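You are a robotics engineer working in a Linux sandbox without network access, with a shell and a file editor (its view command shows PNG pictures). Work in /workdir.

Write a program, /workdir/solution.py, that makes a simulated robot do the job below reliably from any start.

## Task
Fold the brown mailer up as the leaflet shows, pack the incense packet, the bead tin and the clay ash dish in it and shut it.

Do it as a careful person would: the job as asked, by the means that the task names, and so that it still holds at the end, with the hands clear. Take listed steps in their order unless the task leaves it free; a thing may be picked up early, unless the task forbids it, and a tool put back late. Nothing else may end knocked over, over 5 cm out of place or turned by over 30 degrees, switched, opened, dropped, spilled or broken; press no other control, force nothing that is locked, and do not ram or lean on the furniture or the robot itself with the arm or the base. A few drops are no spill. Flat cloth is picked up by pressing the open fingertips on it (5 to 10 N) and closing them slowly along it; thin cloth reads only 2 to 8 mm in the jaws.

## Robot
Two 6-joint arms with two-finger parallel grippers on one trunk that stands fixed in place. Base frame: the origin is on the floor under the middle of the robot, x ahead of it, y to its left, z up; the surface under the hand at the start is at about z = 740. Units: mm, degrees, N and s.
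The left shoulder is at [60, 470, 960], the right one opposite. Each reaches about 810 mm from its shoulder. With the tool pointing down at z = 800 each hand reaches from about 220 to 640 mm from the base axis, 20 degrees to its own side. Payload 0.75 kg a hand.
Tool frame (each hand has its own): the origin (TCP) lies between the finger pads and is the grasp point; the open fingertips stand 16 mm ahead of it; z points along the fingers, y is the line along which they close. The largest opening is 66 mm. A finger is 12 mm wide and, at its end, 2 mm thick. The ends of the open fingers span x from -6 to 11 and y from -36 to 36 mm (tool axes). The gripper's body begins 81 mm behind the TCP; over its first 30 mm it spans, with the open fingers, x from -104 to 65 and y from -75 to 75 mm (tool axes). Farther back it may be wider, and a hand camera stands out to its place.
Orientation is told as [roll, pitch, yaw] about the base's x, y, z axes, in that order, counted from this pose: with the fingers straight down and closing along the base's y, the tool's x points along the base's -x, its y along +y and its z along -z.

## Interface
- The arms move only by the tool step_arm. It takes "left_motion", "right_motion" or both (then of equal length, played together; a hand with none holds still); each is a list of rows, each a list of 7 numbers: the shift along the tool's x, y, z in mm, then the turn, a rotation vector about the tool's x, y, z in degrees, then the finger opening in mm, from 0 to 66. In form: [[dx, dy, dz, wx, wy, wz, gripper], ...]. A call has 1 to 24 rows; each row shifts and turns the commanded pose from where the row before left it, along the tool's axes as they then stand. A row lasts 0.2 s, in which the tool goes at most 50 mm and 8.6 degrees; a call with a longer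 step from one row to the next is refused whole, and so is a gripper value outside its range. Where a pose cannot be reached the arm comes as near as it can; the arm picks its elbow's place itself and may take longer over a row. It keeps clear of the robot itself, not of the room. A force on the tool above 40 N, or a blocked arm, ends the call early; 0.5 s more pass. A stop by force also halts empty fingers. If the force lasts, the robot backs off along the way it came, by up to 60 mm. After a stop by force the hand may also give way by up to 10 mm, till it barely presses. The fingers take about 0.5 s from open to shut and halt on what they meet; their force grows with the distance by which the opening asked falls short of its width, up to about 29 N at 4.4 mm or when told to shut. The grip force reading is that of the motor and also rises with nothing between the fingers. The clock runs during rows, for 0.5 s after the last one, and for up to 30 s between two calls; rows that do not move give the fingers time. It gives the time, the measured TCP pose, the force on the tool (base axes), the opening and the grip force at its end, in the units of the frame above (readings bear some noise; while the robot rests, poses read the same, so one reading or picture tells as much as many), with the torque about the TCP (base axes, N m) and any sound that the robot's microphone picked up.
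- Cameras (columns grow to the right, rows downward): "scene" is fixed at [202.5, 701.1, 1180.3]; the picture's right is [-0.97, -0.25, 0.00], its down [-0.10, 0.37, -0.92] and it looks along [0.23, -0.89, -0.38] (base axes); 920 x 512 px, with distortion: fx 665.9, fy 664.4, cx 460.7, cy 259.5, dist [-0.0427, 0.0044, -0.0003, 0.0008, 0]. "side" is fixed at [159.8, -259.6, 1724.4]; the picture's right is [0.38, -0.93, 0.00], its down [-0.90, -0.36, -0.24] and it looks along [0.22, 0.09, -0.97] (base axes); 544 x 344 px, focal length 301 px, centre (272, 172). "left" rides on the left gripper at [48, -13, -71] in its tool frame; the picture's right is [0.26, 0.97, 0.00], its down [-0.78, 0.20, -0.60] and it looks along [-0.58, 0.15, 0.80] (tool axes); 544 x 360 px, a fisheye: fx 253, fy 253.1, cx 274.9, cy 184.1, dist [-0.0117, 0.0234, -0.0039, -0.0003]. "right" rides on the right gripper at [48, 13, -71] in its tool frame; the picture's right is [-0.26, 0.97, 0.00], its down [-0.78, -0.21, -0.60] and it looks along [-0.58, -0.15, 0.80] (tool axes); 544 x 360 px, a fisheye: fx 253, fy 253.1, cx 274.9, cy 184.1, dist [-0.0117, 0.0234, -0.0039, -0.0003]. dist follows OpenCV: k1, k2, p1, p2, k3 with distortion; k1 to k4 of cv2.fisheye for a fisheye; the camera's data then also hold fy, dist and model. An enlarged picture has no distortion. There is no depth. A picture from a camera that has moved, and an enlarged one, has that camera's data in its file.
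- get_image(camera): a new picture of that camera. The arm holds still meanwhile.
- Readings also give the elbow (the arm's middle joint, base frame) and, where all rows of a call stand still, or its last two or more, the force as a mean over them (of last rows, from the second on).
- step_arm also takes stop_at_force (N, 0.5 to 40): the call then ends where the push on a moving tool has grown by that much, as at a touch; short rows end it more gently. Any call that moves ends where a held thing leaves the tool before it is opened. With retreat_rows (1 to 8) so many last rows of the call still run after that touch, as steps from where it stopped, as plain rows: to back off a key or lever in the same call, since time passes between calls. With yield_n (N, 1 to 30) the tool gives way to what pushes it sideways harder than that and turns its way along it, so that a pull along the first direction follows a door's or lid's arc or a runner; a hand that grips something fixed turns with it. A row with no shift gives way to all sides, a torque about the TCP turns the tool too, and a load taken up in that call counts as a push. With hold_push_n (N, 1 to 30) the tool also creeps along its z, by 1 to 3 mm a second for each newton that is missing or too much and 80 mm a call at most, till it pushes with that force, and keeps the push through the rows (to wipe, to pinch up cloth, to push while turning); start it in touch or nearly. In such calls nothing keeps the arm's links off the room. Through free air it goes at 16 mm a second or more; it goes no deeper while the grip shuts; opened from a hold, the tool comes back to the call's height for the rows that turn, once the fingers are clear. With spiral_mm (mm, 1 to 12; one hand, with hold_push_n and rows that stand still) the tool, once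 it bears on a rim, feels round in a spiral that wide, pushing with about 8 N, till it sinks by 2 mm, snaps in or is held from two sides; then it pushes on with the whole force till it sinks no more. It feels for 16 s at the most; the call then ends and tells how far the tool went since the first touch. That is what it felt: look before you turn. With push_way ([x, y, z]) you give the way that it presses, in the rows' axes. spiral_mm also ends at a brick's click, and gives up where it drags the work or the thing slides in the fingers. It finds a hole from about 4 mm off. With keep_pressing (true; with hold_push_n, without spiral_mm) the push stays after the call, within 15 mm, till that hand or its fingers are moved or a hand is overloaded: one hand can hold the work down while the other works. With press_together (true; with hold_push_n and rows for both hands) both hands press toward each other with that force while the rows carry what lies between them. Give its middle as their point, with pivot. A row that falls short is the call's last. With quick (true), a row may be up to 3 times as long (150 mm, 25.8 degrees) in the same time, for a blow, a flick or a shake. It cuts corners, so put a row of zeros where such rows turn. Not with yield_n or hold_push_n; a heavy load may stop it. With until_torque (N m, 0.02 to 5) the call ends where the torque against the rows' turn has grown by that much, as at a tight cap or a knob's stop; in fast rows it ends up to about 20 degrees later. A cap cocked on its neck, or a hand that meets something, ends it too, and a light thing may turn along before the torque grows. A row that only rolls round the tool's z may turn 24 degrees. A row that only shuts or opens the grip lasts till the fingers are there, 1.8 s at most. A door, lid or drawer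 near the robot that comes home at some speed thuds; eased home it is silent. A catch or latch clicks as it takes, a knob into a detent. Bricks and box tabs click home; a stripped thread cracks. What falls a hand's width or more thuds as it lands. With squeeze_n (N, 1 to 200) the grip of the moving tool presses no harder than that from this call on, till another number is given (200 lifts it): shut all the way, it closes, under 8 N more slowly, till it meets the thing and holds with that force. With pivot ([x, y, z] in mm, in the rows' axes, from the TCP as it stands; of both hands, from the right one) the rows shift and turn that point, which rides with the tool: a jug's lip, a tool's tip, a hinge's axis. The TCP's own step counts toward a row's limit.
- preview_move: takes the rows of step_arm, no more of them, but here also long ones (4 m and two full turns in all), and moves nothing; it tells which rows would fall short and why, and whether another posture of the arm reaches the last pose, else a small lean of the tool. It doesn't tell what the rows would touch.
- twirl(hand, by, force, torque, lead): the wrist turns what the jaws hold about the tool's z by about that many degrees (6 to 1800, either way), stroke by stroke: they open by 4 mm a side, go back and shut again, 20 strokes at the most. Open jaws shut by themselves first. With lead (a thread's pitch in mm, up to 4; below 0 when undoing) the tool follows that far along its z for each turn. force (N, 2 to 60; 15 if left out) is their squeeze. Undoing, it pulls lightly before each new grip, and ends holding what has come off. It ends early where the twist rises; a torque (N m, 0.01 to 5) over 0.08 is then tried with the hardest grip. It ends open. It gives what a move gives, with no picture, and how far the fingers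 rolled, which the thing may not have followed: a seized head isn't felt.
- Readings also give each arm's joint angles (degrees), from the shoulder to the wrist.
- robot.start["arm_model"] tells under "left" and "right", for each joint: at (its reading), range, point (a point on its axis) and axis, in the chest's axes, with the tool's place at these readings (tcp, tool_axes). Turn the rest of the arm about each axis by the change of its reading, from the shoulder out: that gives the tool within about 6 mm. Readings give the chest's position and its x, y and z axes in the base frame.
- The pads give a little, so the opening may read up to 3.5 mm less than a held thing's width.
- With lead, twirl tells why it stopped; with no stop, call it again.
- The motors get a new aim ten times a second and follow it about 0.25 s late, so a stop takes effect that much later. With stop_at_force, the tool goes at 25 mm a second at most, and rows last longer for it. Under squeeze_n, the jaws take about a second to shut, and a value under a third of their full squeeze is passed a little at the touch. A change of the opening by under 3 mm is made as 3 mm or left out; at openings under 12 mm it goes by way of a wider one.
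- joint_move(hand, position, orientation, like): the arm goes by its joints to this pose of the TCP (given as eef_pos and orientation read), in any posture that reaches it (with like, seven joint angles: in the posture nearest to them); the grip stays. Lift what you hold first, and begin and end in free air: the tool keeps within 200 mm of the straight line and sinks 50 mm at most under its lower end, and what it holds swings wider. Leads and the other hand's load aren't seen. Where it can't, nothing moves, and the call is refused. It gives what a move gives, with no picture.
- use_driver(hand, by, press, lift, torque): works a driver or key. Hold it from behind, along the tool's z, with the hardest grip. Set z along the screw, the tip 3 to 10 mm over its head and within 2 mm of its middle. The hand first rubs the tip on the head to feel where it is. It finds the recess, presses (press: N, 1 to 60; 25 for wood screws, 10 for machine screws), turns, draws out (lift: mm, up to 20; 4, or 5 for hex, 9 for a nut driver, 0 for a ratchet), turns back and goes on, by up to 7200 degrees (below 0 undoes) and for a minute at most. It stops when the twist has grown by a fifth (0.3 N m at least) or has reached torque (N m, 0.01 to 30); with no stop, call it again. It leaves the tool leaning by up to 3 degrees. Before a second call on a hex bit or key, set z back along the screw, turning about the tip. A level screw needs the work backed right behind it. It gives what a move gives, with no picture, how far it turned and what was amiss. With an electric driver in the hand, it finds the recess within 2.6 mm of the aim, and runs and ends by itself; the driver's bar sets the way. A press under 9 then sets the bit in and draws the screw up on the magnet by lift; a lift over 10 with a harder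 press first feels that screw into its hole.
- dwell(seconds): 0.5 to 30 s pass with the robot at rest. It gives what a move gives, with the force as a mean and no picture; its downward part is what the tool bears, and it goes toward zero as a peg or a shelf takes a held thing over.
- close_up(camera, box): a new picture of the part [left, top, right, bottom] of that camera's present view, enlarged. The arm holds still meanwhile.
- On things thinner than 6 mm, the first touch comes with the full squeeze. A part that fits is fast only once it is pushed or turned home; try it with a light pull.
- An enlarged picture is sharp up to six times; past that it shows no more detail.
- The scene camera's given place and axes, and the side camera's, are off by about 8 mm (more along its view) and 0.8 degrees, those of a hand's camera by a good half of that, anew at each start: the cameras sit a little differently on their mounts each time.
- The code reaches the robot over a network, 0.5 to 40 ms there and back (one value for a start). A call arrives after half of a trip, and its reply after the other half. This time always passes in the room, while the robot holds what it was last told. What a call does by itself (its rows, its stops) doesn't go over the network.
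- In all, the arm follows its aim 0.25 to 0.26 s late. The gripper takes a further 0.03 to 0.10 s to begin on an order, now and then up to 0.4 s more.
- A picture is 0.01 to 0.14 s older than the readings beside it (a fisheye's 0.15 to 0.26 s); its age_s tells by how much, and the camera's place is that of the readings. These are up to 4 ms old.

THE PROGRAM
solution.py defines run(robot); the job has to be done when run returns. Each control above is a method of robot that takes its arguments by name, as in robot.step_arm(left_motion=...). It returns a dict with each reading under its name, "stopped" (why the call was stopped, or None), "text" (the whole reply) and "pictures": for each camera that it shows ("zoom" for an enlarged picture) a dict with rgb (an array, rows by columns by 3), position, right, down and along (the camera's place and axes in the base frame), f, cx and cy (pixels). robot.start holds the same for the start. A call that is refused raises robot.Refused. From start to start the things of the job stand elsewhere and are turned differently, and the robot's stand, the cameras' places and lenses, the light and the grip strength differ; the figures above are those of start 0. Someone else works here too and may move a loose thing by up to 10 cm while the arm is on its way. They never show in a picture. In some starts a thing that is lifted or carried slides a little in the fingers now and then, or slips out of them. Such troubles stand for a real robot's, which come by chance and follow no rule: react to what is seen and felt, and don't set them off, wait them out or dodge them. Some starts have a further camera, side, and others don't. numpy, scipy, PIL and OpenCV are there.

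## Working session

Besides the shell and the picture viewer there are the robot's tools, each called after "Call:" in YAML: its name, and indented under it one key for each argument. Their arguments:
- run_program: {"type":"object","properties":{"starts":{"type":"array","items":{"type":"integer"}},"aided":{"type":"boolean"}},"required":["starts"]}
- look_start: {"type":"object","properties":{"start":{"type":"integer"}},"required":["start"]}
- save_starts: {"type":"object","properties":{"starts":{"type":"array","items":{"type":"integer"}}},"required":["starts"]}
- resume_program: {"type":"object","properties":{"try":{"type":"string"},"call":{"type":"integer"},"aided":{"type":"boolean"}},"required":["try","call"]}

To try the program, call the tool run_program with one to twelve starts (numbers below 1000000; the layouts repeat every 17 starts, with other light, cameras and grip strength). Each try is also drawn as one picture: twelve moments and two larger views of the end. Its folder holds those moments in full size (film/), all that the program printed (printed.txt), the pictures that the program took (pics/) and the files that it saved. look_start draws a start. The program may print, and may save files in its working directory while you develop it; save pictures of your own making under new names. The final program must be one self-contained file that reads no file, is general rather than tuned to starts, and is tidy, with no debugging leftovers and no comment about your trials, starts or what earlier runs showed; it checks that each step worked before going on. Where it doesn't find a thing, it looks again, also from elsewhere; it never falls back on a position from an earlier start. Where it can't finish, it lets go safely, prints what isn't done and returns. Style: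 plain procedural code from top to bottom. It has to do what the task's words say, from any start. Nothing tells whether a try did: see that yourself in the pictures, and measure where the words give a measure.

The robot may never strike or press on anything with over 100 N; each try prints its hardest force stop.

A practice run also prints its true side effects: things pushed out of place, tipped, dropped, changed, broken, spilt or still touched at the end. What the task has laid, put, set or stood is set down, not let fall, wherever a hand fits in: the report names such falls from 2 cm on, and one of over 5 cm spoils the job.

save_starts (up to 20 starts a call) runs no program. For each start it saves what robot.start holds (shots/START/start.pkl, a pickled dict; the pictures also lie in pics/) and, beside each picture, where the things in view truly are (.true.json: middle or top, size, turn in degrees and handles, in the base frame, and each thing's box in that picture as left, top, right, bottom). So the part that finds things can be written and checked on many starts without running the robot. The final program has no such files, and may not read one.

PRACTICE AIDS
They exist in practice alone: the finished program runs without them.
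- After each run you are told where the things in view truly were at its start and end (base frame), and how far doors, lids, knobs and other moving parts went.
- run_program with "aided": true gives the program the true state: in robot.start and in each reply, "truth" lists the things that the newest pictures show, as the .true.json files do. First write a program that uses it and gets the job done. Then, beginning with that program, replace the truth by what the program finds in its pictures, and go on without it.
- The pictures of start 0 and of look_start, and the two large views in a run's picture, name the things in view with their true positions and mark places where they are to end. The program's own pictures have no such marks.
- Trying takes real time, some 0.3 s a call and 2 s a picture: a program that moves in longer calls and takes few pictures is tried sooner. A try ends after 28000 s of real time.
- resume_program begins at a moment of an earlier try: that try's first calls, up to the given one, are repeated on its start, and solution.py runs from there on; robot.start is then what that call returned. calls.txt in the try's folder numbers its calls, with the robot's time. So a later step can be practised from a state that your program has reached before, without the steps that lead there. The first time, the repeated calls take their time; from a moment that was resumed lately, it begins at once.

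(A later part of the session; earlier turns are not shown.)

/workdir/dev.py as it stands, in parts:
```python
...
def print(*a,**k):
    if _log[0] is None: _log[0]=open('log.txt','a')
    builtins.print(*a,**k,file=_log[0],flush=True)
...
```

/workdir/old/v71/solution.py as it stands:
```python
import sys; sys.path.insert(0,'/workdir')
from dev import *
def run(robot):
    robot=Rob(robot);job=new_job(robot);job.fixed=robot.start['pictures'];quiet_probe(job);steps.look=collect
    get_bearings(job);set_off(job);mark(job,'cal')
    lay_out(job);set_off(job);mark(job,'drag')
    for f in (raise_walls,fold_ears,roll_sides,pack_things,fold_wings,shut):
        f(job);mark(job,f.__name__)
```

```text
truly, at the end (base frame, mm): brown mailer middle [374.0, 29.0, 741.0], turned -92.0 degrees; incense packet middle [373.0, 78.0, 752.0], turned 175.0 degrees; brown mailer inside top [378.0, 29.0, 743.0], turned -92.0 degrees; bead tin middle [398.0, -20.0, 752.0], turned -61.0 degrees; clay ash dish middle [360.0, 19.0, 751.0], turned 32.0 degrees; brown mailer left wall top middle [377.0, 119.0, 805.0], turned to 84.7 degrees (shut 90.0, open 0.0); brown mailer left front ear middle [346.0, 120.0, 772.0], turned to 89.5 degrees (shut 90.0, open 0.0); brown mailer left outer wall middle [377.0, 123.0, 773.0], turned to 89.6 degrees (shut 90.0, open 0.0); brown mailer left inner wall middle [377.0, 116.0, 774.0], turned to 94.6 degrees (shut 90.0, open 0.0); brown mailer left lid wing middle [378.0, 110.0, 779.0], turned to 92.2 degrees (shut 90.0, open 0.0); brown mailer left back ear middle [406.0, 118.0, 771.0], turned to 89.5 degrees (shut 90.0, open 0.0); brown mailer right wall top middle [371.0, -61.0, 805.0], turned to 80.7 degrees (shut 90.0, open 0.0); clay bough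 middle [425.0, -505.0, 784.0], turned 0.0 degrees; brown mailer right front ear middle [340.0, -60.0, 772.0], turned to 89.5 degrees (shut 90.0, open 0.0); brown mailer right outer wall middle [371.0, -64.0, 773.0], turned to 89.6 degrees (shut 90.0, open 0.0); clay trunk middle [370.0, -563.0, 810.0], turned -90.0 degrees
truly, parts that move: brown mailer right back ear turns from 90 (shut) to 0 (open) degrees: 0 at the start, -32.8 to 143.4 on the way, 89.5 at the end; brown mailer right lid wing turns from 90 (shut) to 0 (open) degrees: 0 at the start, 0 to 152.3 on the way, 90.2 at the end; brown mailer right inner wall turns from 90 (shut) to 0 (open) degrees: 0 at the start, 0 to 110.5 on the way, 98.5 at the end; brown mailer right wall top turns from 90 (shut) to 0 (open) degrees: 0 at the start, -0.6 to 99 on the way, 80.7 at the end; brown mailer right outer wall turns from 90 (shut) to 0 (open) degrees: -0 at the start, -0.1 to 90.4 on the way, 89.6 at the end; brown mailer left front ear turns from 90 (shut) to 0 (open) degrees: -0 at the start, -34.8 to 146.7 on the way, 89.5 at the end; brown mailer front wall turns from 90 (shut) to 0 (open) degrees: 0 at the start, 0 to 150.4 on the way, 89.3 at the end; brown mailer left outer wall turns from 90 (shut) to 0 (open) degrees: -0 at the start, -0.5 to 90.4 on the way, 89.6 at the end
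The mailer is folded, packed and shut.

start 4018: the program ran to its end; ended at 1261 s after 671 calls; force stops 0; side effects: none; picture: runs/092_start4018/film.png
truly, at the start (base frame, mm): brown mailer middle [374.0, -122.0, 741.0], turned -125.0 degrees; incense packet middle [333.0, -414.0, 749.0], turned 148.0 degrees; brown mailer inside top [377.0, -124.0, 743.0], turned -125.0 degrees; bead tin middle [441.0, 177.0, 749.0], turned 5.0 degrees; clay ash dish middle [485.0, -408.0, 748.0], turned 120.0 degrees; clay bough middle [425.0, -505.0, 784.0], turned 0.0 degrees; clay trunk middle [370.0, -563.0, 810.0], turned -90.0 degrees; clay wreath middle [467.0, -563.0, 809.0], turned 0.0 degrees; brown mailer front wall middle [304.0, -73.0, 741.0], turned to 0.0 degrees (shut 90.0, open 0.0); pegged painting block middle [425.0, -535.0, 756.0], turned -90.0 degrees; brown mailer left front ear middle [370.0, 20.0, 741.0], turned to -0.0 degrees (shut 90.0, open 0.0); brown mailer right lid wing middle [453.0, -305.0, 741.0], turned to 0.0 degrees (shut 90.0, open 0.0); brown mailer right back ear middle [378.0, -263.0, 741.0], turned to 0.0 degrees (shut 90.0, open 0.0); brown mailer right front ear middle [240.0, -167.0, 741.0], turned to -0.0 degrees (shut 90.0, open 0.0); brown mailer left outer wall middle [445.0, -19.0, 741.0], turned to -0.0 degrees (shut 90.0, open 0.0); brown mailer left wall top middle [465.0, 9.0, 741.0], turned to 0.0 degrees (shut 90.0, open 0.0)
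truly, at the end (base frame, mm): brown mailer middle [370.0, 41.0, 741.0], turned -89.0 degrees; incense packet middle [378.0, -5.0, 752.0], turned -171.0 degrees; brown mailer inside top [374.0, 41.0, 743.0], turned -89.0 degrees; bead tin middle [394.0, 91.0, 752.0], turned -100.0 degrees; clay ash dish middle [362.0, 53.0, 751.0], turned -114.0 degrees; brown mailer left wall top middle [368.0, 131.0, 805.0], turned to 83.4 degrees (shut 90.0, open 0.0); brown mailer left front ear middle [337.0, 130.0, 772.0], turned to 89.5 degrees (shut 90.0, open 0.0); brown mailer left outer wall middle [368.0, 135.0, 773.0], turned to 89.6 degrees (shut 90.0, open 0.0); brown mailer left inner wall middle [368.0, 128.0, 774.0], turned to 95.9 degrees (shut 90.0, open 0.0); brown mailer left lid wing middle [369.0, 122.0, 779.0], turned to 93.8 degrees (shut 90.0, open 0.0); brown mailer left back ear middle [397.0, 132.0, 771.0], turned to 89.5 degrees (shut 90.0, open 0.0); clay bough middle [425.0, -505.0, 784.0], turned 0.0 degrees; brown mailer right wall top middle [372.0, -49.0, 805.0], turned to 81.8 degrees (shut 90.0, open 0.0); brown mailer lid middle [370.0, 41.0, 802.0], turned to 91.3 degrees (shut 90.0, open 0.0); clay trunk middle [370.0, -563.0, 810.0], turned -90.0 degrees; brown mailer right front ear middle [342.0, -50.0, 772.0], turned to 89.5 degrees (shut 90.0, open 0.0)
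truly, parts that move: brown mailer front wall turns from 90 (shut) to 0 (open) degrees: 0 at the start, 0 to 149.5 on the way, 89.2 at the end; brown mailer left front ear turns from 90 (shut) to 0 (open) degrees: -0 at the start, -31.4 to 143.2 on the way, 89.5 at the end; brown mailer right lid wing turns from 90 (shut) to 0 (open) degrees: 0 at the start, -0.4 to 158.8 on the way, 94.3 at the end; brown mailer right back ear turns from 90 (shut) to 0 (open) degrees: 0 at the start, -29.3 to 146 on the way, 89.5 at the end; brown mailer right front ear turns from 90 (shut) to 0 (open) degrees: -0 at the start, -31.4 to 146.4 on the way, 89.5 at the end; brown mailer left outer wall turns from 90 (shut) to 0 (open) degrees: -0 at the start, -0.2 to 90.4 on the way, 89.6 at the end; brown mailer left wall top turns from 90 (shut) to 0 (open) degrees: 0 at the start, -0.8 to 98.9 on the way, 83.4 at the end; brown mailer right inner wall turns from 90 (shut) to 0 (open) degrees: 0 at the start, 0 to 109.3 on the way, 97.5 at the end
The bead tin has slipped out of the fingers.
Not yet done: pack the bead tin
The mailer is folded, packed and shut.

start 4019: the program ran to its end; ended at 1369 s after 746 calls; force stops 0; side effects: none; picture: runs/092_start4019/film.png
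truly, at the start (base frame, mm): brown mailer middle [368.0, -8.0, 741.0], turned -124.0 degrees; incense packet middle [346.0, -419.0, 749.0], turned 144.0 degrees; brown mailer inside top [372.0, -11.0, 743.0], turned -124.0 degrees; bead tin middle [280.0, 260.0, 749.0], turned -135.0 degrees; clay ash dish middle [388.0, -319.0, 748.0], turned 62.0 degrees; brown mailer front wall middle [298.0, 39.0, 741.0], turned to 0.0 degrees (shut 90.0, open 0.0); brown mailer left front ear middle [362.0, 133.0, 741.0], turned to -0.0 degrees (shut 90.0, open 0.0); brown mailer left outer wall middle [438.0, 95.0, 741.0], turned to -0.0 degrees (shut 90.0, open 0.0); brown mailer left wall top middle [458.0, 124.0, 741.0], turned to 0.0 degrees (shut 90.0, open 0.0); brown mailer right lid wing middle [450.0, -191.0, 741.0], turned to 0.0 degrees (shut 90.0, open 0.0); brown mailer left inner wall middle [477.0, 152.0, 741.0], turned to 0.0 degrees (shut 90.0, open 0.0); brown mailer back wall middle [439.0, -56.0, 741.0], turned to -0.0 degrees (shut 90.0, open 0.0); brown mailer left back ear middle [502.0, 39.0, 741.0], turned to 0.0 degrees (shut 90.0, open 0.0); brown mailer right back ear middle [374.0, -150.0, 741.0], turned to 0.0 degrees (shut 90.0, open 0.0); brown mailer right front ear middle [235.0, -56.0, 741.0], turned to -0.0 degrees (shut 90.0, open 0.0); clay bough middle [425.0, -505.0, 784.0], turned 0.0 degrees
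truly, at the end (base frame, mm): brown mailer middle [378.0, 41.0, 741.0], turned -92.0 degrees; incense packet middle [383.0, 88.0, 752.0], turned 172.0 degrees; brown mailer inside top [382.0, 40.0, 743.0], turned -92.0 degrees; bead tin middle [402.0, -6.0, 752.0], turned 144.0 degrees; clay ash dish middle [367.0, 32.0, 751.0], turned 146.0 degrees; brown mailer left wall top middle [380.0, 131.0, 805.0], turned to 83.7 degrees (shut 90.0, open 0.0); brown mailer left front ear middle [350.0, 132.0, 772.0], turned to 89.5 degrees (shut 90.0, open 0.0); brown mailer left outer wall middle [380.0, 134.0, 773.0], turned to 89.6 degrees (shut 90.0, open 0.0); brown mailer left inner wall middle [380.0, 127.0, 774.0], turned to 95.6 degrees (shut 90.0, open 0.0); brown mailer left lid wing middle [381.0, 121.0, 779.0], turned to 93.4 degrees (shut 90.0, open 0.0); brown mailer left back ear middle [410.0, 130.0, 771.0], turned to 89.5 degrees (shut 90.0, open 0.0); clay bough middle [425.0, -505.0, 784.0], turned 0.0 degrees; brown mailer right wall top middle [375.0, -50.0, 805.0], turned to 85.5 degrees (shut 90.0, open 0.0); clay trunk middle [370.0, -563.0, 810.0], turned -90.0 degrees; brown mailer lid middle [378.0, 41.0, 802.0], turned to 91.3 degrees (shut 90.0, open 0.0); brown mailer right front ear middle [344.0, -49.0, 772.0], turned to 89.5 degrees (shut 90.0, open 0.0)
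truly, parts that move: brown mailer front wall turns from 90 (shut) to 0 (open) degrees: 0 at the start, 0 to 148.6 on the way, 89.2 at the end; brown mailer left front ear turns from 90 (shut) to 0 (open) degrees: -0 at the start, -27.8 to 146 on the way, 89.5 at the end; brown mailer left outer wall turns from 90 (shut) to 0 (open) degrees: -0 at the start, -0.2 to 90.4 on the way, 89.6 at the end; brown mailer left wall top turns from 90 (shut) to 0 (open) degrees: 0 at the start, -0.8 to 98.5 on the way, 83.7 at the end; brown mailer right lid wing turns from 90 (shut) to 0 (open) degrees: 0 at the start, 0 to 153 on the way, 90.9 at the end; brown mailer left inner wall turns from 90 (shut) to 0 (open) degrees: 0 at the start, 0 to 103.9 on the way, 95.6 at the end; brown mailer back wall turns from 90 (shut) to 0 (open) degrees: -0 at the start, -0 to 92.5 on the way, 91.2 at the end; brown mailer left back ear turns from 90 (shut) to 0 (open) degrees: 0 at the start, -35.2 to 147.1 on the way, 89.5 at the end
Putting the clay ash dish back: what the right hand carries does not come down
Not yet done: pack the clay ash dish
The mailer is folded, packed and shut.

start 4020: the program ran to its end; ended at 1167 s after 622 calls; force stops 0; side effects: none; picture: runs/092_start4020/film.png
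truly, at the start (base frame, mm): brown mailer middle [361.0, -25.0, 741.0], turned -110.0 degrees; incense packet middle [405.0, -299.0, 749.0], turned -31.0 degrees; brown mailer inside top [365.0, -26.0, 743.0], turned -110.0 degrees; bead tin middle [547.0, 171.0, 749.0], turned -144.0 degrees; clay ash dish middle [541.0, -300.0, 748.0], turned -173.0 degrees; brown mailer left front ear middle [321.0, 111.0, 741.0], turned to -0.0 degrees (shut 90.0, open 0.0); brown mailer left outer wall middle [404.0, 92.0, 741.0], turned to -0.0 degrees (shut 90.0, open 0.0); brown mailer front wall middle [281.0, 5.0, 741.0], turned to 0.0 degrees (shut 90.0, open 0.0); brown mailer left wall top middle [416.0, 125.0, 741.0], turned to 0.0 degrees (shut 90.0, open 0.0); brown mailer left inner wall middle [428.0, 157.0, 741.0], turned to 0.0 degrees (shut 90.0, open 0.0); brown mailer left back ear middle [479.0, 53.0, 741.0], turned to 0.0 degrees (shut 90.0, open 0.0); brown mailer back wall middle [441.0, -55.0, 741.0], turned to -0.0 degrees (shut 90.0, open 0.0); clay bough middle [475.0, -455.0, 784.0], turned 0.0 degrees; brown mailer right front ear middle [243.0, -102.0, 741.0], turned to -0.0 degrees (shut 90.0, open 0.0); clay trunk middle [420.0, -513.0, 810.0], turned -90.0 degrees; brown mailer right back ear middle [400.0, -161.0, 741.0], turned to 0.0 degrees (shut 90.0, open 0.0)
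truly, at the end (base frame, mm): brown mailer middle [369.0, 30.0, 741.0], turned -94.0 degrees; incense packet middle [379.0, 79.0, 752.0], turned -12.0 degrees; brown mailer inside top [373.0, 29.0, 743.0], turned -94.0 degrees; bead tin middle [391.0, -19.0, 752.0], turned 144.0 degrees; clay ash dish middle [354.0, 20.0, 751.0], turned -87.0 degrees; brown mailer left wall top middle [375.0, 120.0, 805.0], turned to 84.1 degrees (shut 90.0, open 0.0); brown mailer left front ear middle [344.0, 122.0, 772.0], turned to 89.5 degrees (shut 90.0, open 0.0); brown mailer left outer wall middle [375.0, 123.0, 773.0], turned to 89.6 degrees (shut 90.0, open 0.0); brown mailer left inner wall middle [375.0, 116.0, 774.0], turned to 95.2 degrees (shut 90.0, open 0.0); brown mailer left lid wing middle [375.0, 110.0, 779.0], turned to 93.4 degrees (shut 90.0, open 0.0); brown mailer left back ear middle [404.0, 118.0, 771.0], turned to 89.5 degrees (shut 90.0, open 0.0); clay trunk middle [420.0, -513.0, 810.0], turned -90.0 degrees; brown mailer right wall top middle [363.0, -60.0, 805.0], turned to 81.8 degrees (shut 90.0, open 0.0); clay bough middle [475.0, -455.0, 784.0], turned 0.0 degrees; brown mailer right outer wall middle [363.0, -64.0, 773.0], turned to 89.6 degrees (shut 90.0, open 0.0); brown mailer right front ear middle [333.0, -58.0, 772.0], turned to 89.5 degrees (shut 90.0, open 0.0)
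truly, parts that move: brown mailer left front ear turns from 90 (shut) to 0 (open) degrees: -0 at the start, -36.2 to 144.3 on the way, 89.5 at the end; brown mailer left outer wall turns from 90 (shut) to 0 (open) degrees: -0 at the start, -0.7 to 90.4 on the way, 89.6 at the end; brown mailer front wall turns from 90 (shut) to 0 (open) degrees: 0 at the start, 0 to 150.8 on the way, 89.2 at the end; brown mailer left wall top turns from 90 (shut) to 0 (open) degrees: 0 at the start, -0.9 to 98.3 on the way, 84.1 at the end; brown mailer left inner wall turns from 90 (shut) to 0 (open) degrees: 0 at the start, 0 to 101.5 on the way, 95.2 at the end; brown mailer left back ear turns from 90 (shut) to 0 (open) degrees: 0 at the start, -32.9 to 147.9 on the way, 89.5 at the end; brown mailer back wall turns from 90 (shut) to 0 (open) degrees: -0 at the start, -0.1 to 92.5 on the way, 91.2 at the end; brown mailer right front ear turns from 90 (shut) to 0 (open) degrees: -0 at the start, -36.2 to 147.2 on the way, 89.5 at the end
The mailer is folded, packed and shut.

start 4021: the program ran to its end; ended at 1152 s after 604 calls; force stops 0; side effects: none; picture: runs/092_start4021/film.png
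truly, at the start (base frame, mm): brown mailer middle [321.0, -183.0, 741.0], turned -74.0 degrees; incense packet middle [480.0, -411.0, 749.0], turned -39.0 degrees; brown mailer inside top [325.0, -182.0, 743.0], turned -74.0 degrees; bead tin middle [422.0, 132.0, 749.0], turned 165.0 degrees; clay ash dish middle [571.0, -312.0, 748.0], turned -9.0 degrees; brown mailer left wall top middle [276.0, -30.0, 741.0], turned to 0.0 degrees (shut 90.0, open 0.0); brown mailer left inner wall middle [266.0, 3.0, 741.0], turned to 0.0 degrees (shut 90.0, open 0.0); brown mailer left outer wall middle [285.0, -63.0, 741.0], turned to -0.0 degrees (shut 90.0, open 0.0); brown mailer left back ear middle [369.0, -50.0, 741.0], turned to 0.0 degrees (shut 90.0, open 0.0); brown mailer left front ear middle [208.0, -98.0, 741.0], turned to -0.0 degrees (shut 90.0, open 0.0); brown mailer right inner wall middle [376.0, -369.0, 741.0], turned to 0.0 degrees (shut 90.0, open 0.0); brown mailer right wall top middle [366.0, -336.0, 741.0], turned to 0.0 degrees (shut 90.0, open 0.0); brown mailer right outer wall middle [356.0, -303.0, 741.0], turned to -0.0 degrees (shut 90.0, open 0.0); brown mailer left lid wing middle [454.0, -34.0, 741.0], turned to 0.0 degrees (shut 90.0, open 0.0); brown mailer right front ear middle [272.0, -316.0, 741.0], turned to -0.0 degrees (shut 90.0, open 0.0); brown mailer back wall middle [403.0, -159.0, 741.0], turned to -0.0 degrees (shut 90.0, open 0.0)
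truly, at the end (base frame, mm): brown mailer middle [374.0, 32.0, 741.0], turned -92.0 degrees; incense packet middle [377.0, 82.0, 752.0], turned -4.0 degrees; brown mailer inside top [378.0, 32.0, 743.0], turned -92.0 degrees; clay ash dish middle [360.0, 24.0, 751.0], turned 33.0 degrees; brown mailer left wall top middle [377.0, 122.0, 805.0], turned to 84.0 degrees (shut 90.0, open 0.0); brown mailer left front ear middle [346.0, 123.0, 772.0], turned to 89.5 degrees (shut 90.0, open 0.0); brown mailer left outer wall middle [377.0, 125.0, 773.0], turned to 89.6 degrees (shut 90.0, open 0.0); brown mailer left inner wall middle [377.0, 118.0, 774.0], turned to 95.3 degrees (shut 90.0, open 0.0); brown mailer left lid wing middle [378.0, 113.0, 779.0], turned to 93.0 degrees (shut 90.0, open 0.0); brown mailer left back ear middle [407.0, 121.0, 771.0], turned to 89.5 degrees (shut 90.0, open 0.0); folded teal t-shirt middle [385.0, 500.0, 771.0], turned -89.0 degrees; brown mailer right wall top middle [371.0, -58.0, 805.0], turned to 83.5 degrees (shut 90.0, open 0.0); folded teal t-shirt middle [390.0, 507.0, 750.0], turned -91.0 degrees; brown mailer right front ear middle [340.0, -57.0, 772.0], turned to 89.5 degrees (shut 90.0, open 0.0); brown mailer right outer wall middle [371.0, -62.0, 773.0], turned to 89.6 degrees (shut 90.0, open 0.0); brown mailer right inner wall middle [371.0, -55.0, 774.0], turned to 95.8 degrees (shut 90.0, open 0.0)
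truly, parts that move: brown mailer left wall top turns from 90 (shut) to 0 (open) degrees: 0 at the start, -0.8 to 98.8 on the way, 84 at the end; brown mailer left inner wall turns from 90 (shut) to 0 (open) degrees: 0 at the start, 0 to 109.8 on the way, 95.3 at the end; brown mailer left outer wall turns from 90 (shut) to 0 (open) degrees: -0 at the start, -0.2 to 90.4 on the way, 89.6 at the end; brown mailer left back ear turns from 90 (shut) to 0 (open) degrees: 0 at the start, -29.1 to 149.5 on the way, 89.5 at the end; brown mailer left front ear turns from 90 (shut) to 0 (open) degrees: -0 at the start, -43.8 to 143.5 on the way, 89.5 at the end; brown mailer right inner wall turns from 90 (shut) to 0 (open) degrees: 0 at the start, 0 to 102 on the way, 95.8 at the end; brown mailer right wall top turns from 90 (shut) to 0 (open) degrees: 0 at the start, -0.7 to 98.9 on the way, 83.5 at the end; brown mailer right outer wall turns from 90 (shut) to 0 (open) degrees: -0 at the start, -0.1 to 90.4 on the way, 89.6 at the end
The mailer is folded, packed and shut.

start 4022: the program ran to its end; ended at 1142 s after 606 calls; force stops 0; side effects: none; picture: runs/092_start4022/film.png
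truly, at the start (base frame, mm): brown mailer middle [380.0, -95.0, 741.0], turned -115.0 degrees; incense packet middle [451.0, -367.0, 749.0], turned 167.0 degrees; brown mailer inside top [383.0, -96.0, 743.0], turned -115.0 degrees; bead tin middle [572.0, 183.0, 749.0], turned -153.0 degrees; clay ash dish middle [429.0, -290.0, 748.0], turned -7.0 degrees; clay bough middle [475.0, -455.0, 784.0], turned 0.0 degrees; brown mailer left front ear middle [351.0, 44.0, 741.0], turned to -0.0 degrees (shut 90.0, open 0.0); clay trunk middle [420.0, -513.0, 810.0], turned -90.0 degrees; clay wreath middle [517.0, -513.0, 809.0], turned 0.0 degrees; brown mailer left outer wall middle [432.0, 19.0, 741.0], turned to -0.0 degrees (shut 90.0, open 0.0); brown mailer left wall top middle [446.0, 51.0, 741.0], turned to 0.0 degrees (shut 90.0, open 0.0); brown mailer left inner wall middle [461.0, 82.0, 741.0], turned to 0.0 degrees (shut 90.0, open 0.0); brown mailer right lid wing middle [490.0, -261.0, 741.0], turned to 0.0 degrees (shut 90.0, open 0.0); pegged painting block middle [475.0, -485.0, 756.0], turned -90.0 degrees; brown mailer front wall middle [302.0, -59.0, 741.0], turned to 0.0 degrees (shut 90.0, open 0.0); brown mailer right back ear middle [409.0, -233.0, 741.0], turned to 0.0 degrees (shut 90.0, open 0.0)
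truly, at the end (base frame, mm): brown mailer middle [369.0, 21.0, 741.0], turned -92.0 degrees; incense packet middle [369.0, 69.0, 752.0], turned 177.0 degrees; brown mailer inside top [373.0, 21.0, 743.0], turned -92.0 degrees; bead tin middle [392.0, -32.0, 752.0], turned -154.0 degrees; clay ash dish middle [354.0, 6.0, 751.0], turned 80.0 degrees; brown mailer left wall top middle [372.0, 112.0, 805.0], turned to 83.6 degrees (shut 90.0, open 0.0); brown mailer left front ear middle [341.0, 113.0, 772.0], turned to 89.5 degrees (shut 90.0, open 0.0); brown mailer left outer wall middle [372.0, 115.0, 773.0], turned to 89.6 degrees (shut 90.0, open 0.0); brown mailer left inner wall middle [372.0, 108.0, 774.0], turned to 95.7 degrees (shut 90.0, open 0.0); brown mailer left lid wing middle [373.0, 102.0, 779.0], turned to 92.1 degrees (shut 90.0, open 0.0); brown mailer right wall top middle [365.0, -69.0, 805.0], turned to 82.3 degrees (shut 90.0, open 0.0); brown mailer left back ear middle [401.0, 110.0, 771.0], turned to 89.5 degrees (shut 90.0, open 0.0); clay trunk middle [420.0, -513.0, 810.0], turned -90.0 degrees; clay bough middle [475.0, -455.0, 784.0], turned 0.0 degrees; brown mailer right front ear middle [335.0, -68.0, 772.0], turned to 89.5 degrees (shut 90.0, open 0.0); brown mailer right outer wall middle [365.0, -72.0, 773.0], turned to 89.6 degrees (shut 90.0, open 0.0)
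truly, parts that move: brown mailer left front ear turns from 90 (shut) to 0 (open) degrees: -0 at the start, -42.2 to 147.3 on the way, 89.5 at the end; brown mailer left outer wall turns from 90 (shut) to 0 (open) degrees: -0 at the start, -0.7 to 90.4 on the way, 89.6 at the end; brown mailer left wall top turns from 90 (shut) to 0 (open) degrees: 0 at the start, -1 to 99 on the way, 83.6 at the end; brown mailer left inner wall turns from 90 (shut) to 0 (open) degrees: 0 at the start, 0 to 100.6 on the way, 95.7 at the end; brown mailer right lid wing turns from 90 (shut) to 0 (open) degrees: 0 at the start, 0 to 156.8 on the way, 92.9 at the end; brown mailer front wall turns from 90 (shut) to 0 (open) degrees: 0 at the start, 0 to 152.3 on the way, 89.2 at the end; brown mailer right back ear turns from 90 (shut) to 0 (open) degrees: 0 at the start, -32.7 to 147.8 on the way, 89.5 at the end; brown mailer right inner wall turns from 90 (shut) to 0 (open) degrees: 0 at the start, 0 to 110.2 on the way, 97 at the end
The mailer is folded, packed and shut.

start 4023: the program ran to its end; ended at 1157 s after 619 calls; force stops 0; side effects: none; picture: runs/092_start4023/film.png
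truly, at the start (base frame, mm): brown mailer middle [357.0, -81.0, 741.0], turned -72.0 degrees; incense packet middle [496.0, -391.0, 749.0], turned -144.0 degrees; brown mailer inside top [361.0, -80.0, 743.0], turned -72.0 degrees; bead tin middle [443.0, 259.0, 749.0], turned 75.0 degrees; clay ash dish middle [268.0, -304.0, 748.0], turned 34.0 degrees; clay bough middle [425.0, -505.0, 784.0], turned 0.0 degrees; brown mailer left wall top middle [309.0, 71.0, 741.0], turned to 0.0 degrees (shut 90.0, open 0.0); clay trunk middle [370.0, -563.0, 810.0], turned -90.0 degrees; brown mailer left outer wall middle [319.0, 38.0, 741.0], turned to -0.0 degrees (shut 90.0, open 0.0); clay wreath middle [467.0, -563.0, 809.0], turned 0.0 degrees; brown mailer left inner wall middle [299.0, 104.0, 741.0], turned to 0.0 degrees (shut 90.0, open 0.0); brown mailer left front ear middle [243.0, 2.0, 741.0], turned to -0.0 degrees (shut 90.0, open 0.0); brown mailer left back ear middle [403.0, 53.0, 741.0], turned to 0.0 degrees (shut 90.0, open 0.0); pegged painting block middle [425.0, -535.0, 756.0], turned -90.0 degrees; brown mailer right inner wall middle [416.0, -266.0, 741.0], turned to 0.0 degrees (shut 90.0, open 0.0); brown mailer front wall middle [276.0, -107.0, 741.0], turned to 0.0 degrees (shut 90.0, open 0.0)
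truly, at the end (base frame, mm): brown mailer middle [378.0, 31.0, 741.0], turned -95.0 degrees; incense packet middle [387.0, 79.0, 752.0], turned 170.0 degrees; brown mailer inside top [382.0, 31.0, 743.0], turned -95.0 degrees; bead tin middle [395.0, -20.0, 752.0], turned -18.0 degrees; clay ash dish middle [362.0, 21.0, 751.0], turned 119.0 degrees; brown mailer left wall top middle [386.0, 121.0, 805.0], turned to 80.7 degrees (shut 90.0, open 0.0); brown mailer left front ear middle [356.0, 123.0, 772.0], turned to 89.5 degrees (shut 90.0, open 0.0); brown mailer left outer wall middle [386.0, 124.0, 773.0], turned to 89.6 degrees (shut 90.0, open 0.0); brown mailer left inner wall middle [386.0, 117.0, 775.0], turned to 98.5 degrees (shut 90.0, open 0.0); brown mailer left lid wing middle [386.0, 111.0, 779.0], turned to 92.7 degrees (shut 90.0, open 0.0); brown mailer left back ear middle [415.0, 118.0, 771.0], turned to 89.5 degrees (shut 90.0, open 0.0); brown mailer right wall top middle [371.0, -59.0, 805.0], turned to 80.5 degrees (shut 90.0, open 0.0); clay bough middle [425.0, -505.0, 784.0], turned 0.0 degrees; brown mailer right outer wall middle [370.0, -62.0, 773.0], turned to 89.6 degrees (shut 90.0, open 0.0); brown mailer right front ear middle [340.0, -56.0, 772.0], turned to 89.5 degrees (shut 90.0, open 0.0); brown mailer right inner wall middle [371.0, -55.0, 775.0], turned to 98.7 degrees (shut 90.0, open 0.0)
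truly, parts that move: brown mailer left wall top turns from 90 (shut) to 0 (open) degrees: 0 at the start, -0.8 to 99 on the way, 80.7 at the end; brown mailer left outer wall turns from 90 (shut) to 0 (open) degrees: -0 at the start, -0.2 to 90.4 on the way, 89.6 at the end; brown mailer left inner wall turns from 90 (shut) to 0 (open) degrees: 0 at the start, 0 to 109.6 on the way, 98.5 at the end; brown mailer left front ear turns from 90 (shut) to 0 (open) degrees: -0 at the start, -39.1 to 148.1 on the way, 89.5 at the end; brown mailer left back ear turns from 90 (shut) to 0 (open) degrees: 0 at the start, -30.9 to 145.9 on the way, 89.5 at the end; brown mailer right inner wall turns from 90 (shut) to 0 (open) degrees: 0 at the start, 0 to 103.3 on the way, 98.7 at the end; brown mailer front wall turns from 90 (shut) to 0 (open) degrees: 0 at the start, 0 to 151.5 on the way, 89.2 at the end; brown mailer right front ear turns from 90 (shut) to 0 (open) degrees: -0 at the start, -39.1 to 146.9 on the way, 89.5 at the end
The mailer is folded, packed and shut.
```

```bash
cd /workdir && ls runs/092_start4019 runs/092_start4019/film && cat runs/092_start4019/printed.txt && python3 - <<'E'
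from PIL import Image
import glob
for d in sorted(glob.glob('runs/092_*')):
    im=Image.open(d+'/film.png'); print(d,im.size, sorted(glob.glob(d+'/pics/*.png'))[-2:])
E
ls runs/092_start4016; grep -o "lid middle[^;]*\|tuck flap middle[^;]*" runs/092_*/state.txt | head -40
```

```text
runs/092_start4019:
calls.txt
film
film.png
pics
printed.txt
solution.py

runs/092_start4019/film:
00_0s.png
01_37s.png
02_85s.png
03_135s.png
04_222s.png
05_311s.png
06_481s.png
07_663s.png
08_823s.png
09_964s.png
10_1191s.png
11_1369s.png
Putting the clay ash dish back: what the right hand carries does not come down
Not yet done: pack the clay ash dish
The mailer is folded, packed and shut.
runs/092_start4012 (1280, 1000) ['runs/092_start4012/pics/686_left.png', 'runs/092_start4012/pics/688_left.png']
runs/092_start4013 (1280, 1000) ['runs/092_start4013/pics/692_left.png', 'runs/092_start4013/pics/694_left.png']
runs/092_start4014 (1280, 1000) ['runs/092_start4014/pics/707_left.png', 'runs/092_start4014/pics/709_left.png']
runs/092_start4015 (1280, 1000) ['runs/092_start4015/pics/657_left.png', 'runs/092_start4015/pics/659_left.png']
runs/092_start4016 (1280, 1000) ['runs/092_start4016/pics/654_left.png', 'runs/092_start4016/pics/656_left.png']
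runs/092_start4017 (1280, 1000) ['runs/092_start4017/pics/701_left.png', 'runs/092_start4017/pics/704_left.png']
runs/092_start4018 (1280, 1000) ['runs/092_start4018/pics/728_left.png', 'runs/092_start4018/pics/730_left.png']
runs/092_start4019 (1280, 1000) ['runs/092_start4019/pics/804_left.png', 'runs/092_start4019/pics/806_left.png']
runs/092_start4020 (1280, 1000) ['runs/092_start4020/pics/678_left.png', 'runs/092_start4020/pics/680_left.png']
runs/092_start4021 (1280, 1000) ['runs/092_start4021/pics/659_left.png', 'runs/092_start4021/pics/661_left.png']
runs/092_start4022 (1280, 1000) ['runs/092_start4022/pics/661_left.png', 'runs/092_start4022/pics/663_left.png']
runs/092_start4023 (1280, 1000) ['runs/092_start4023/pics/675_left.png', 'runs/092_start4023/pics/677_left.png']
calls.txt
film
film.png
pics
printed.txt
solution.pygrep: runs/092_*/state.txt: No such file or directory
```

```bash
cd /workdir && python3 - <<'E'
from PIL import Image, ImageDraw
import glob
ds=sorted(glob.glob('runs/092_*'))
W,H=400,265
M=Image.new('RGB',(W*4,H*3))
for k,d in enumerate(ds):
    im=Image.open(sorted(glob.glob(d+'/pics/*.png'))[-1]).convert('RGB').resize((W,H))
    ImageDraw.Draw(im).text((4,4),d[-4:],fill=(255,255,0))
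    M.paste(im,(W*(k%4),H*(k//4)))
M.save('ends_092.png')
E
```

```text
(no output)
```

View /workdir/ends_092.png

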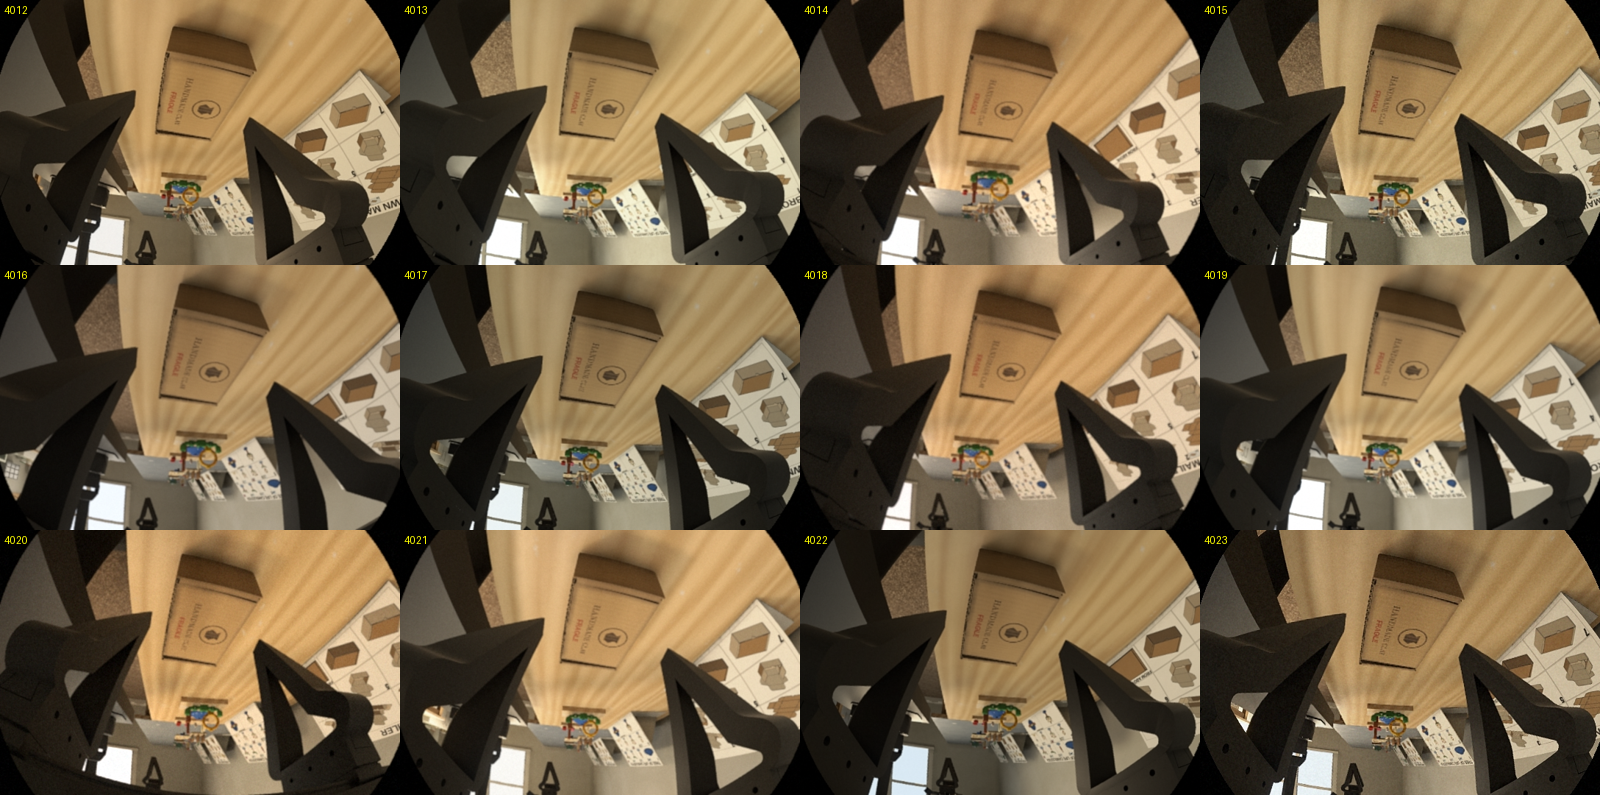

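View /workdir/runs/092_start4019/film.png

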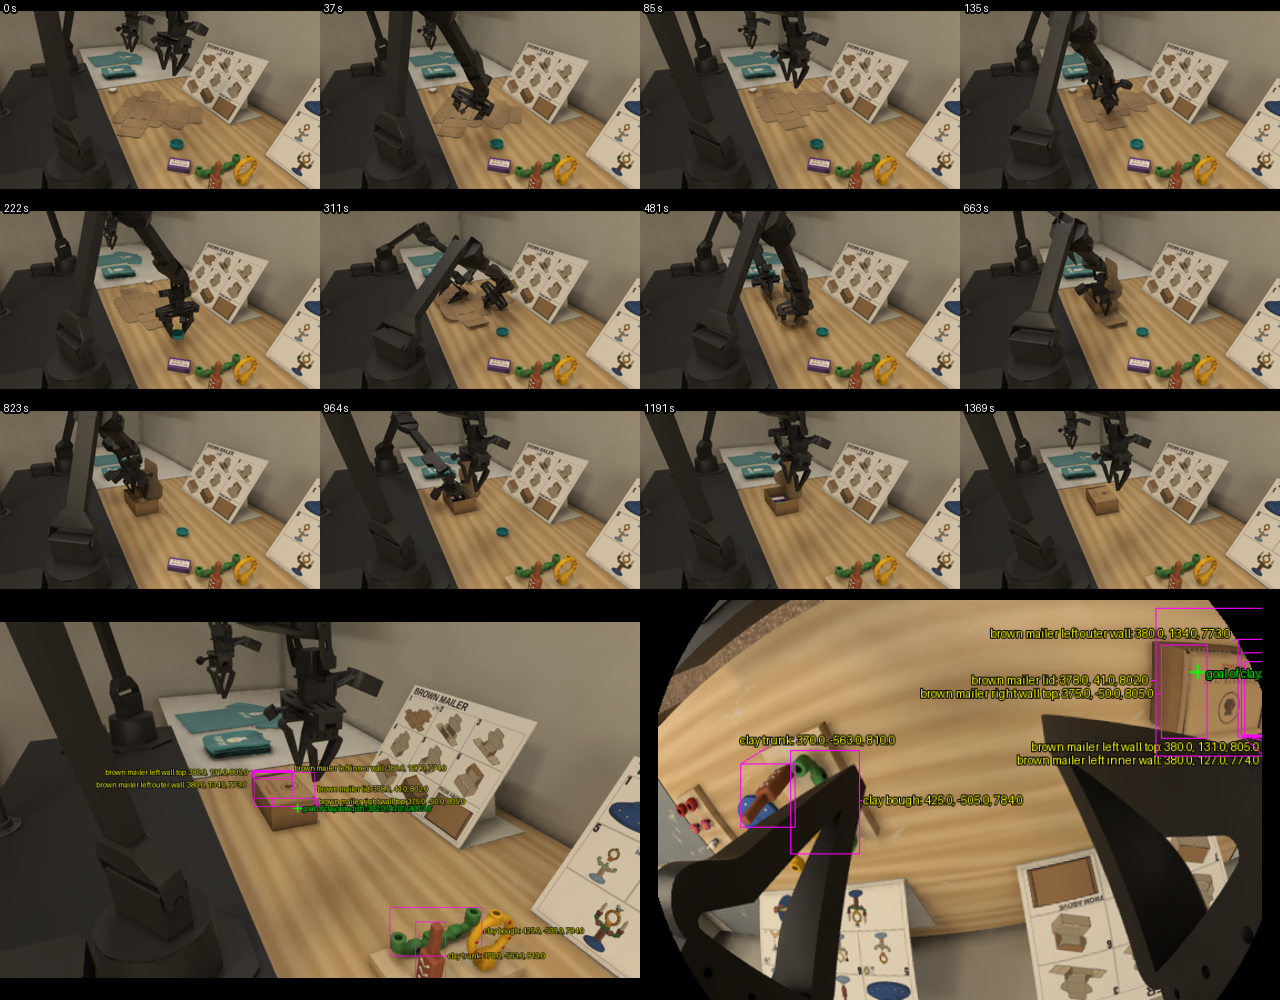

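```bash
cd /workdir && python3 - <<'E'
from PIL import Image, ImageDraw
import glob
W,H=400,265
M=Image.new('RGB',(W*4,H*3))
for r,s in enumerate((4012,4014,4021)):
    ps=sorted(glob.glob('runs/092_start%d/pics/*.png'%s))
    for c,p in enumerate([ps[-16],ps[-15],ps[-8],ps[-7]]):
        im=Image.open(p).convert('RGB').resize((W,H))
        ImageDraw.Draw(im).text((4,4),'%d %s'%(s,p.split('/')[-1]),fill=(255,255,0))
        M.paste(im,(W*c,H*r))
M.save('packed_092.png')
E
md5sum solution.py cand_092.py
```

```text
35c83455b7d32a8b29a9cceb0b62e81b  solution.py
35c83455b7d32a8b29a9cceb0b62e81b  cand_092.py
```

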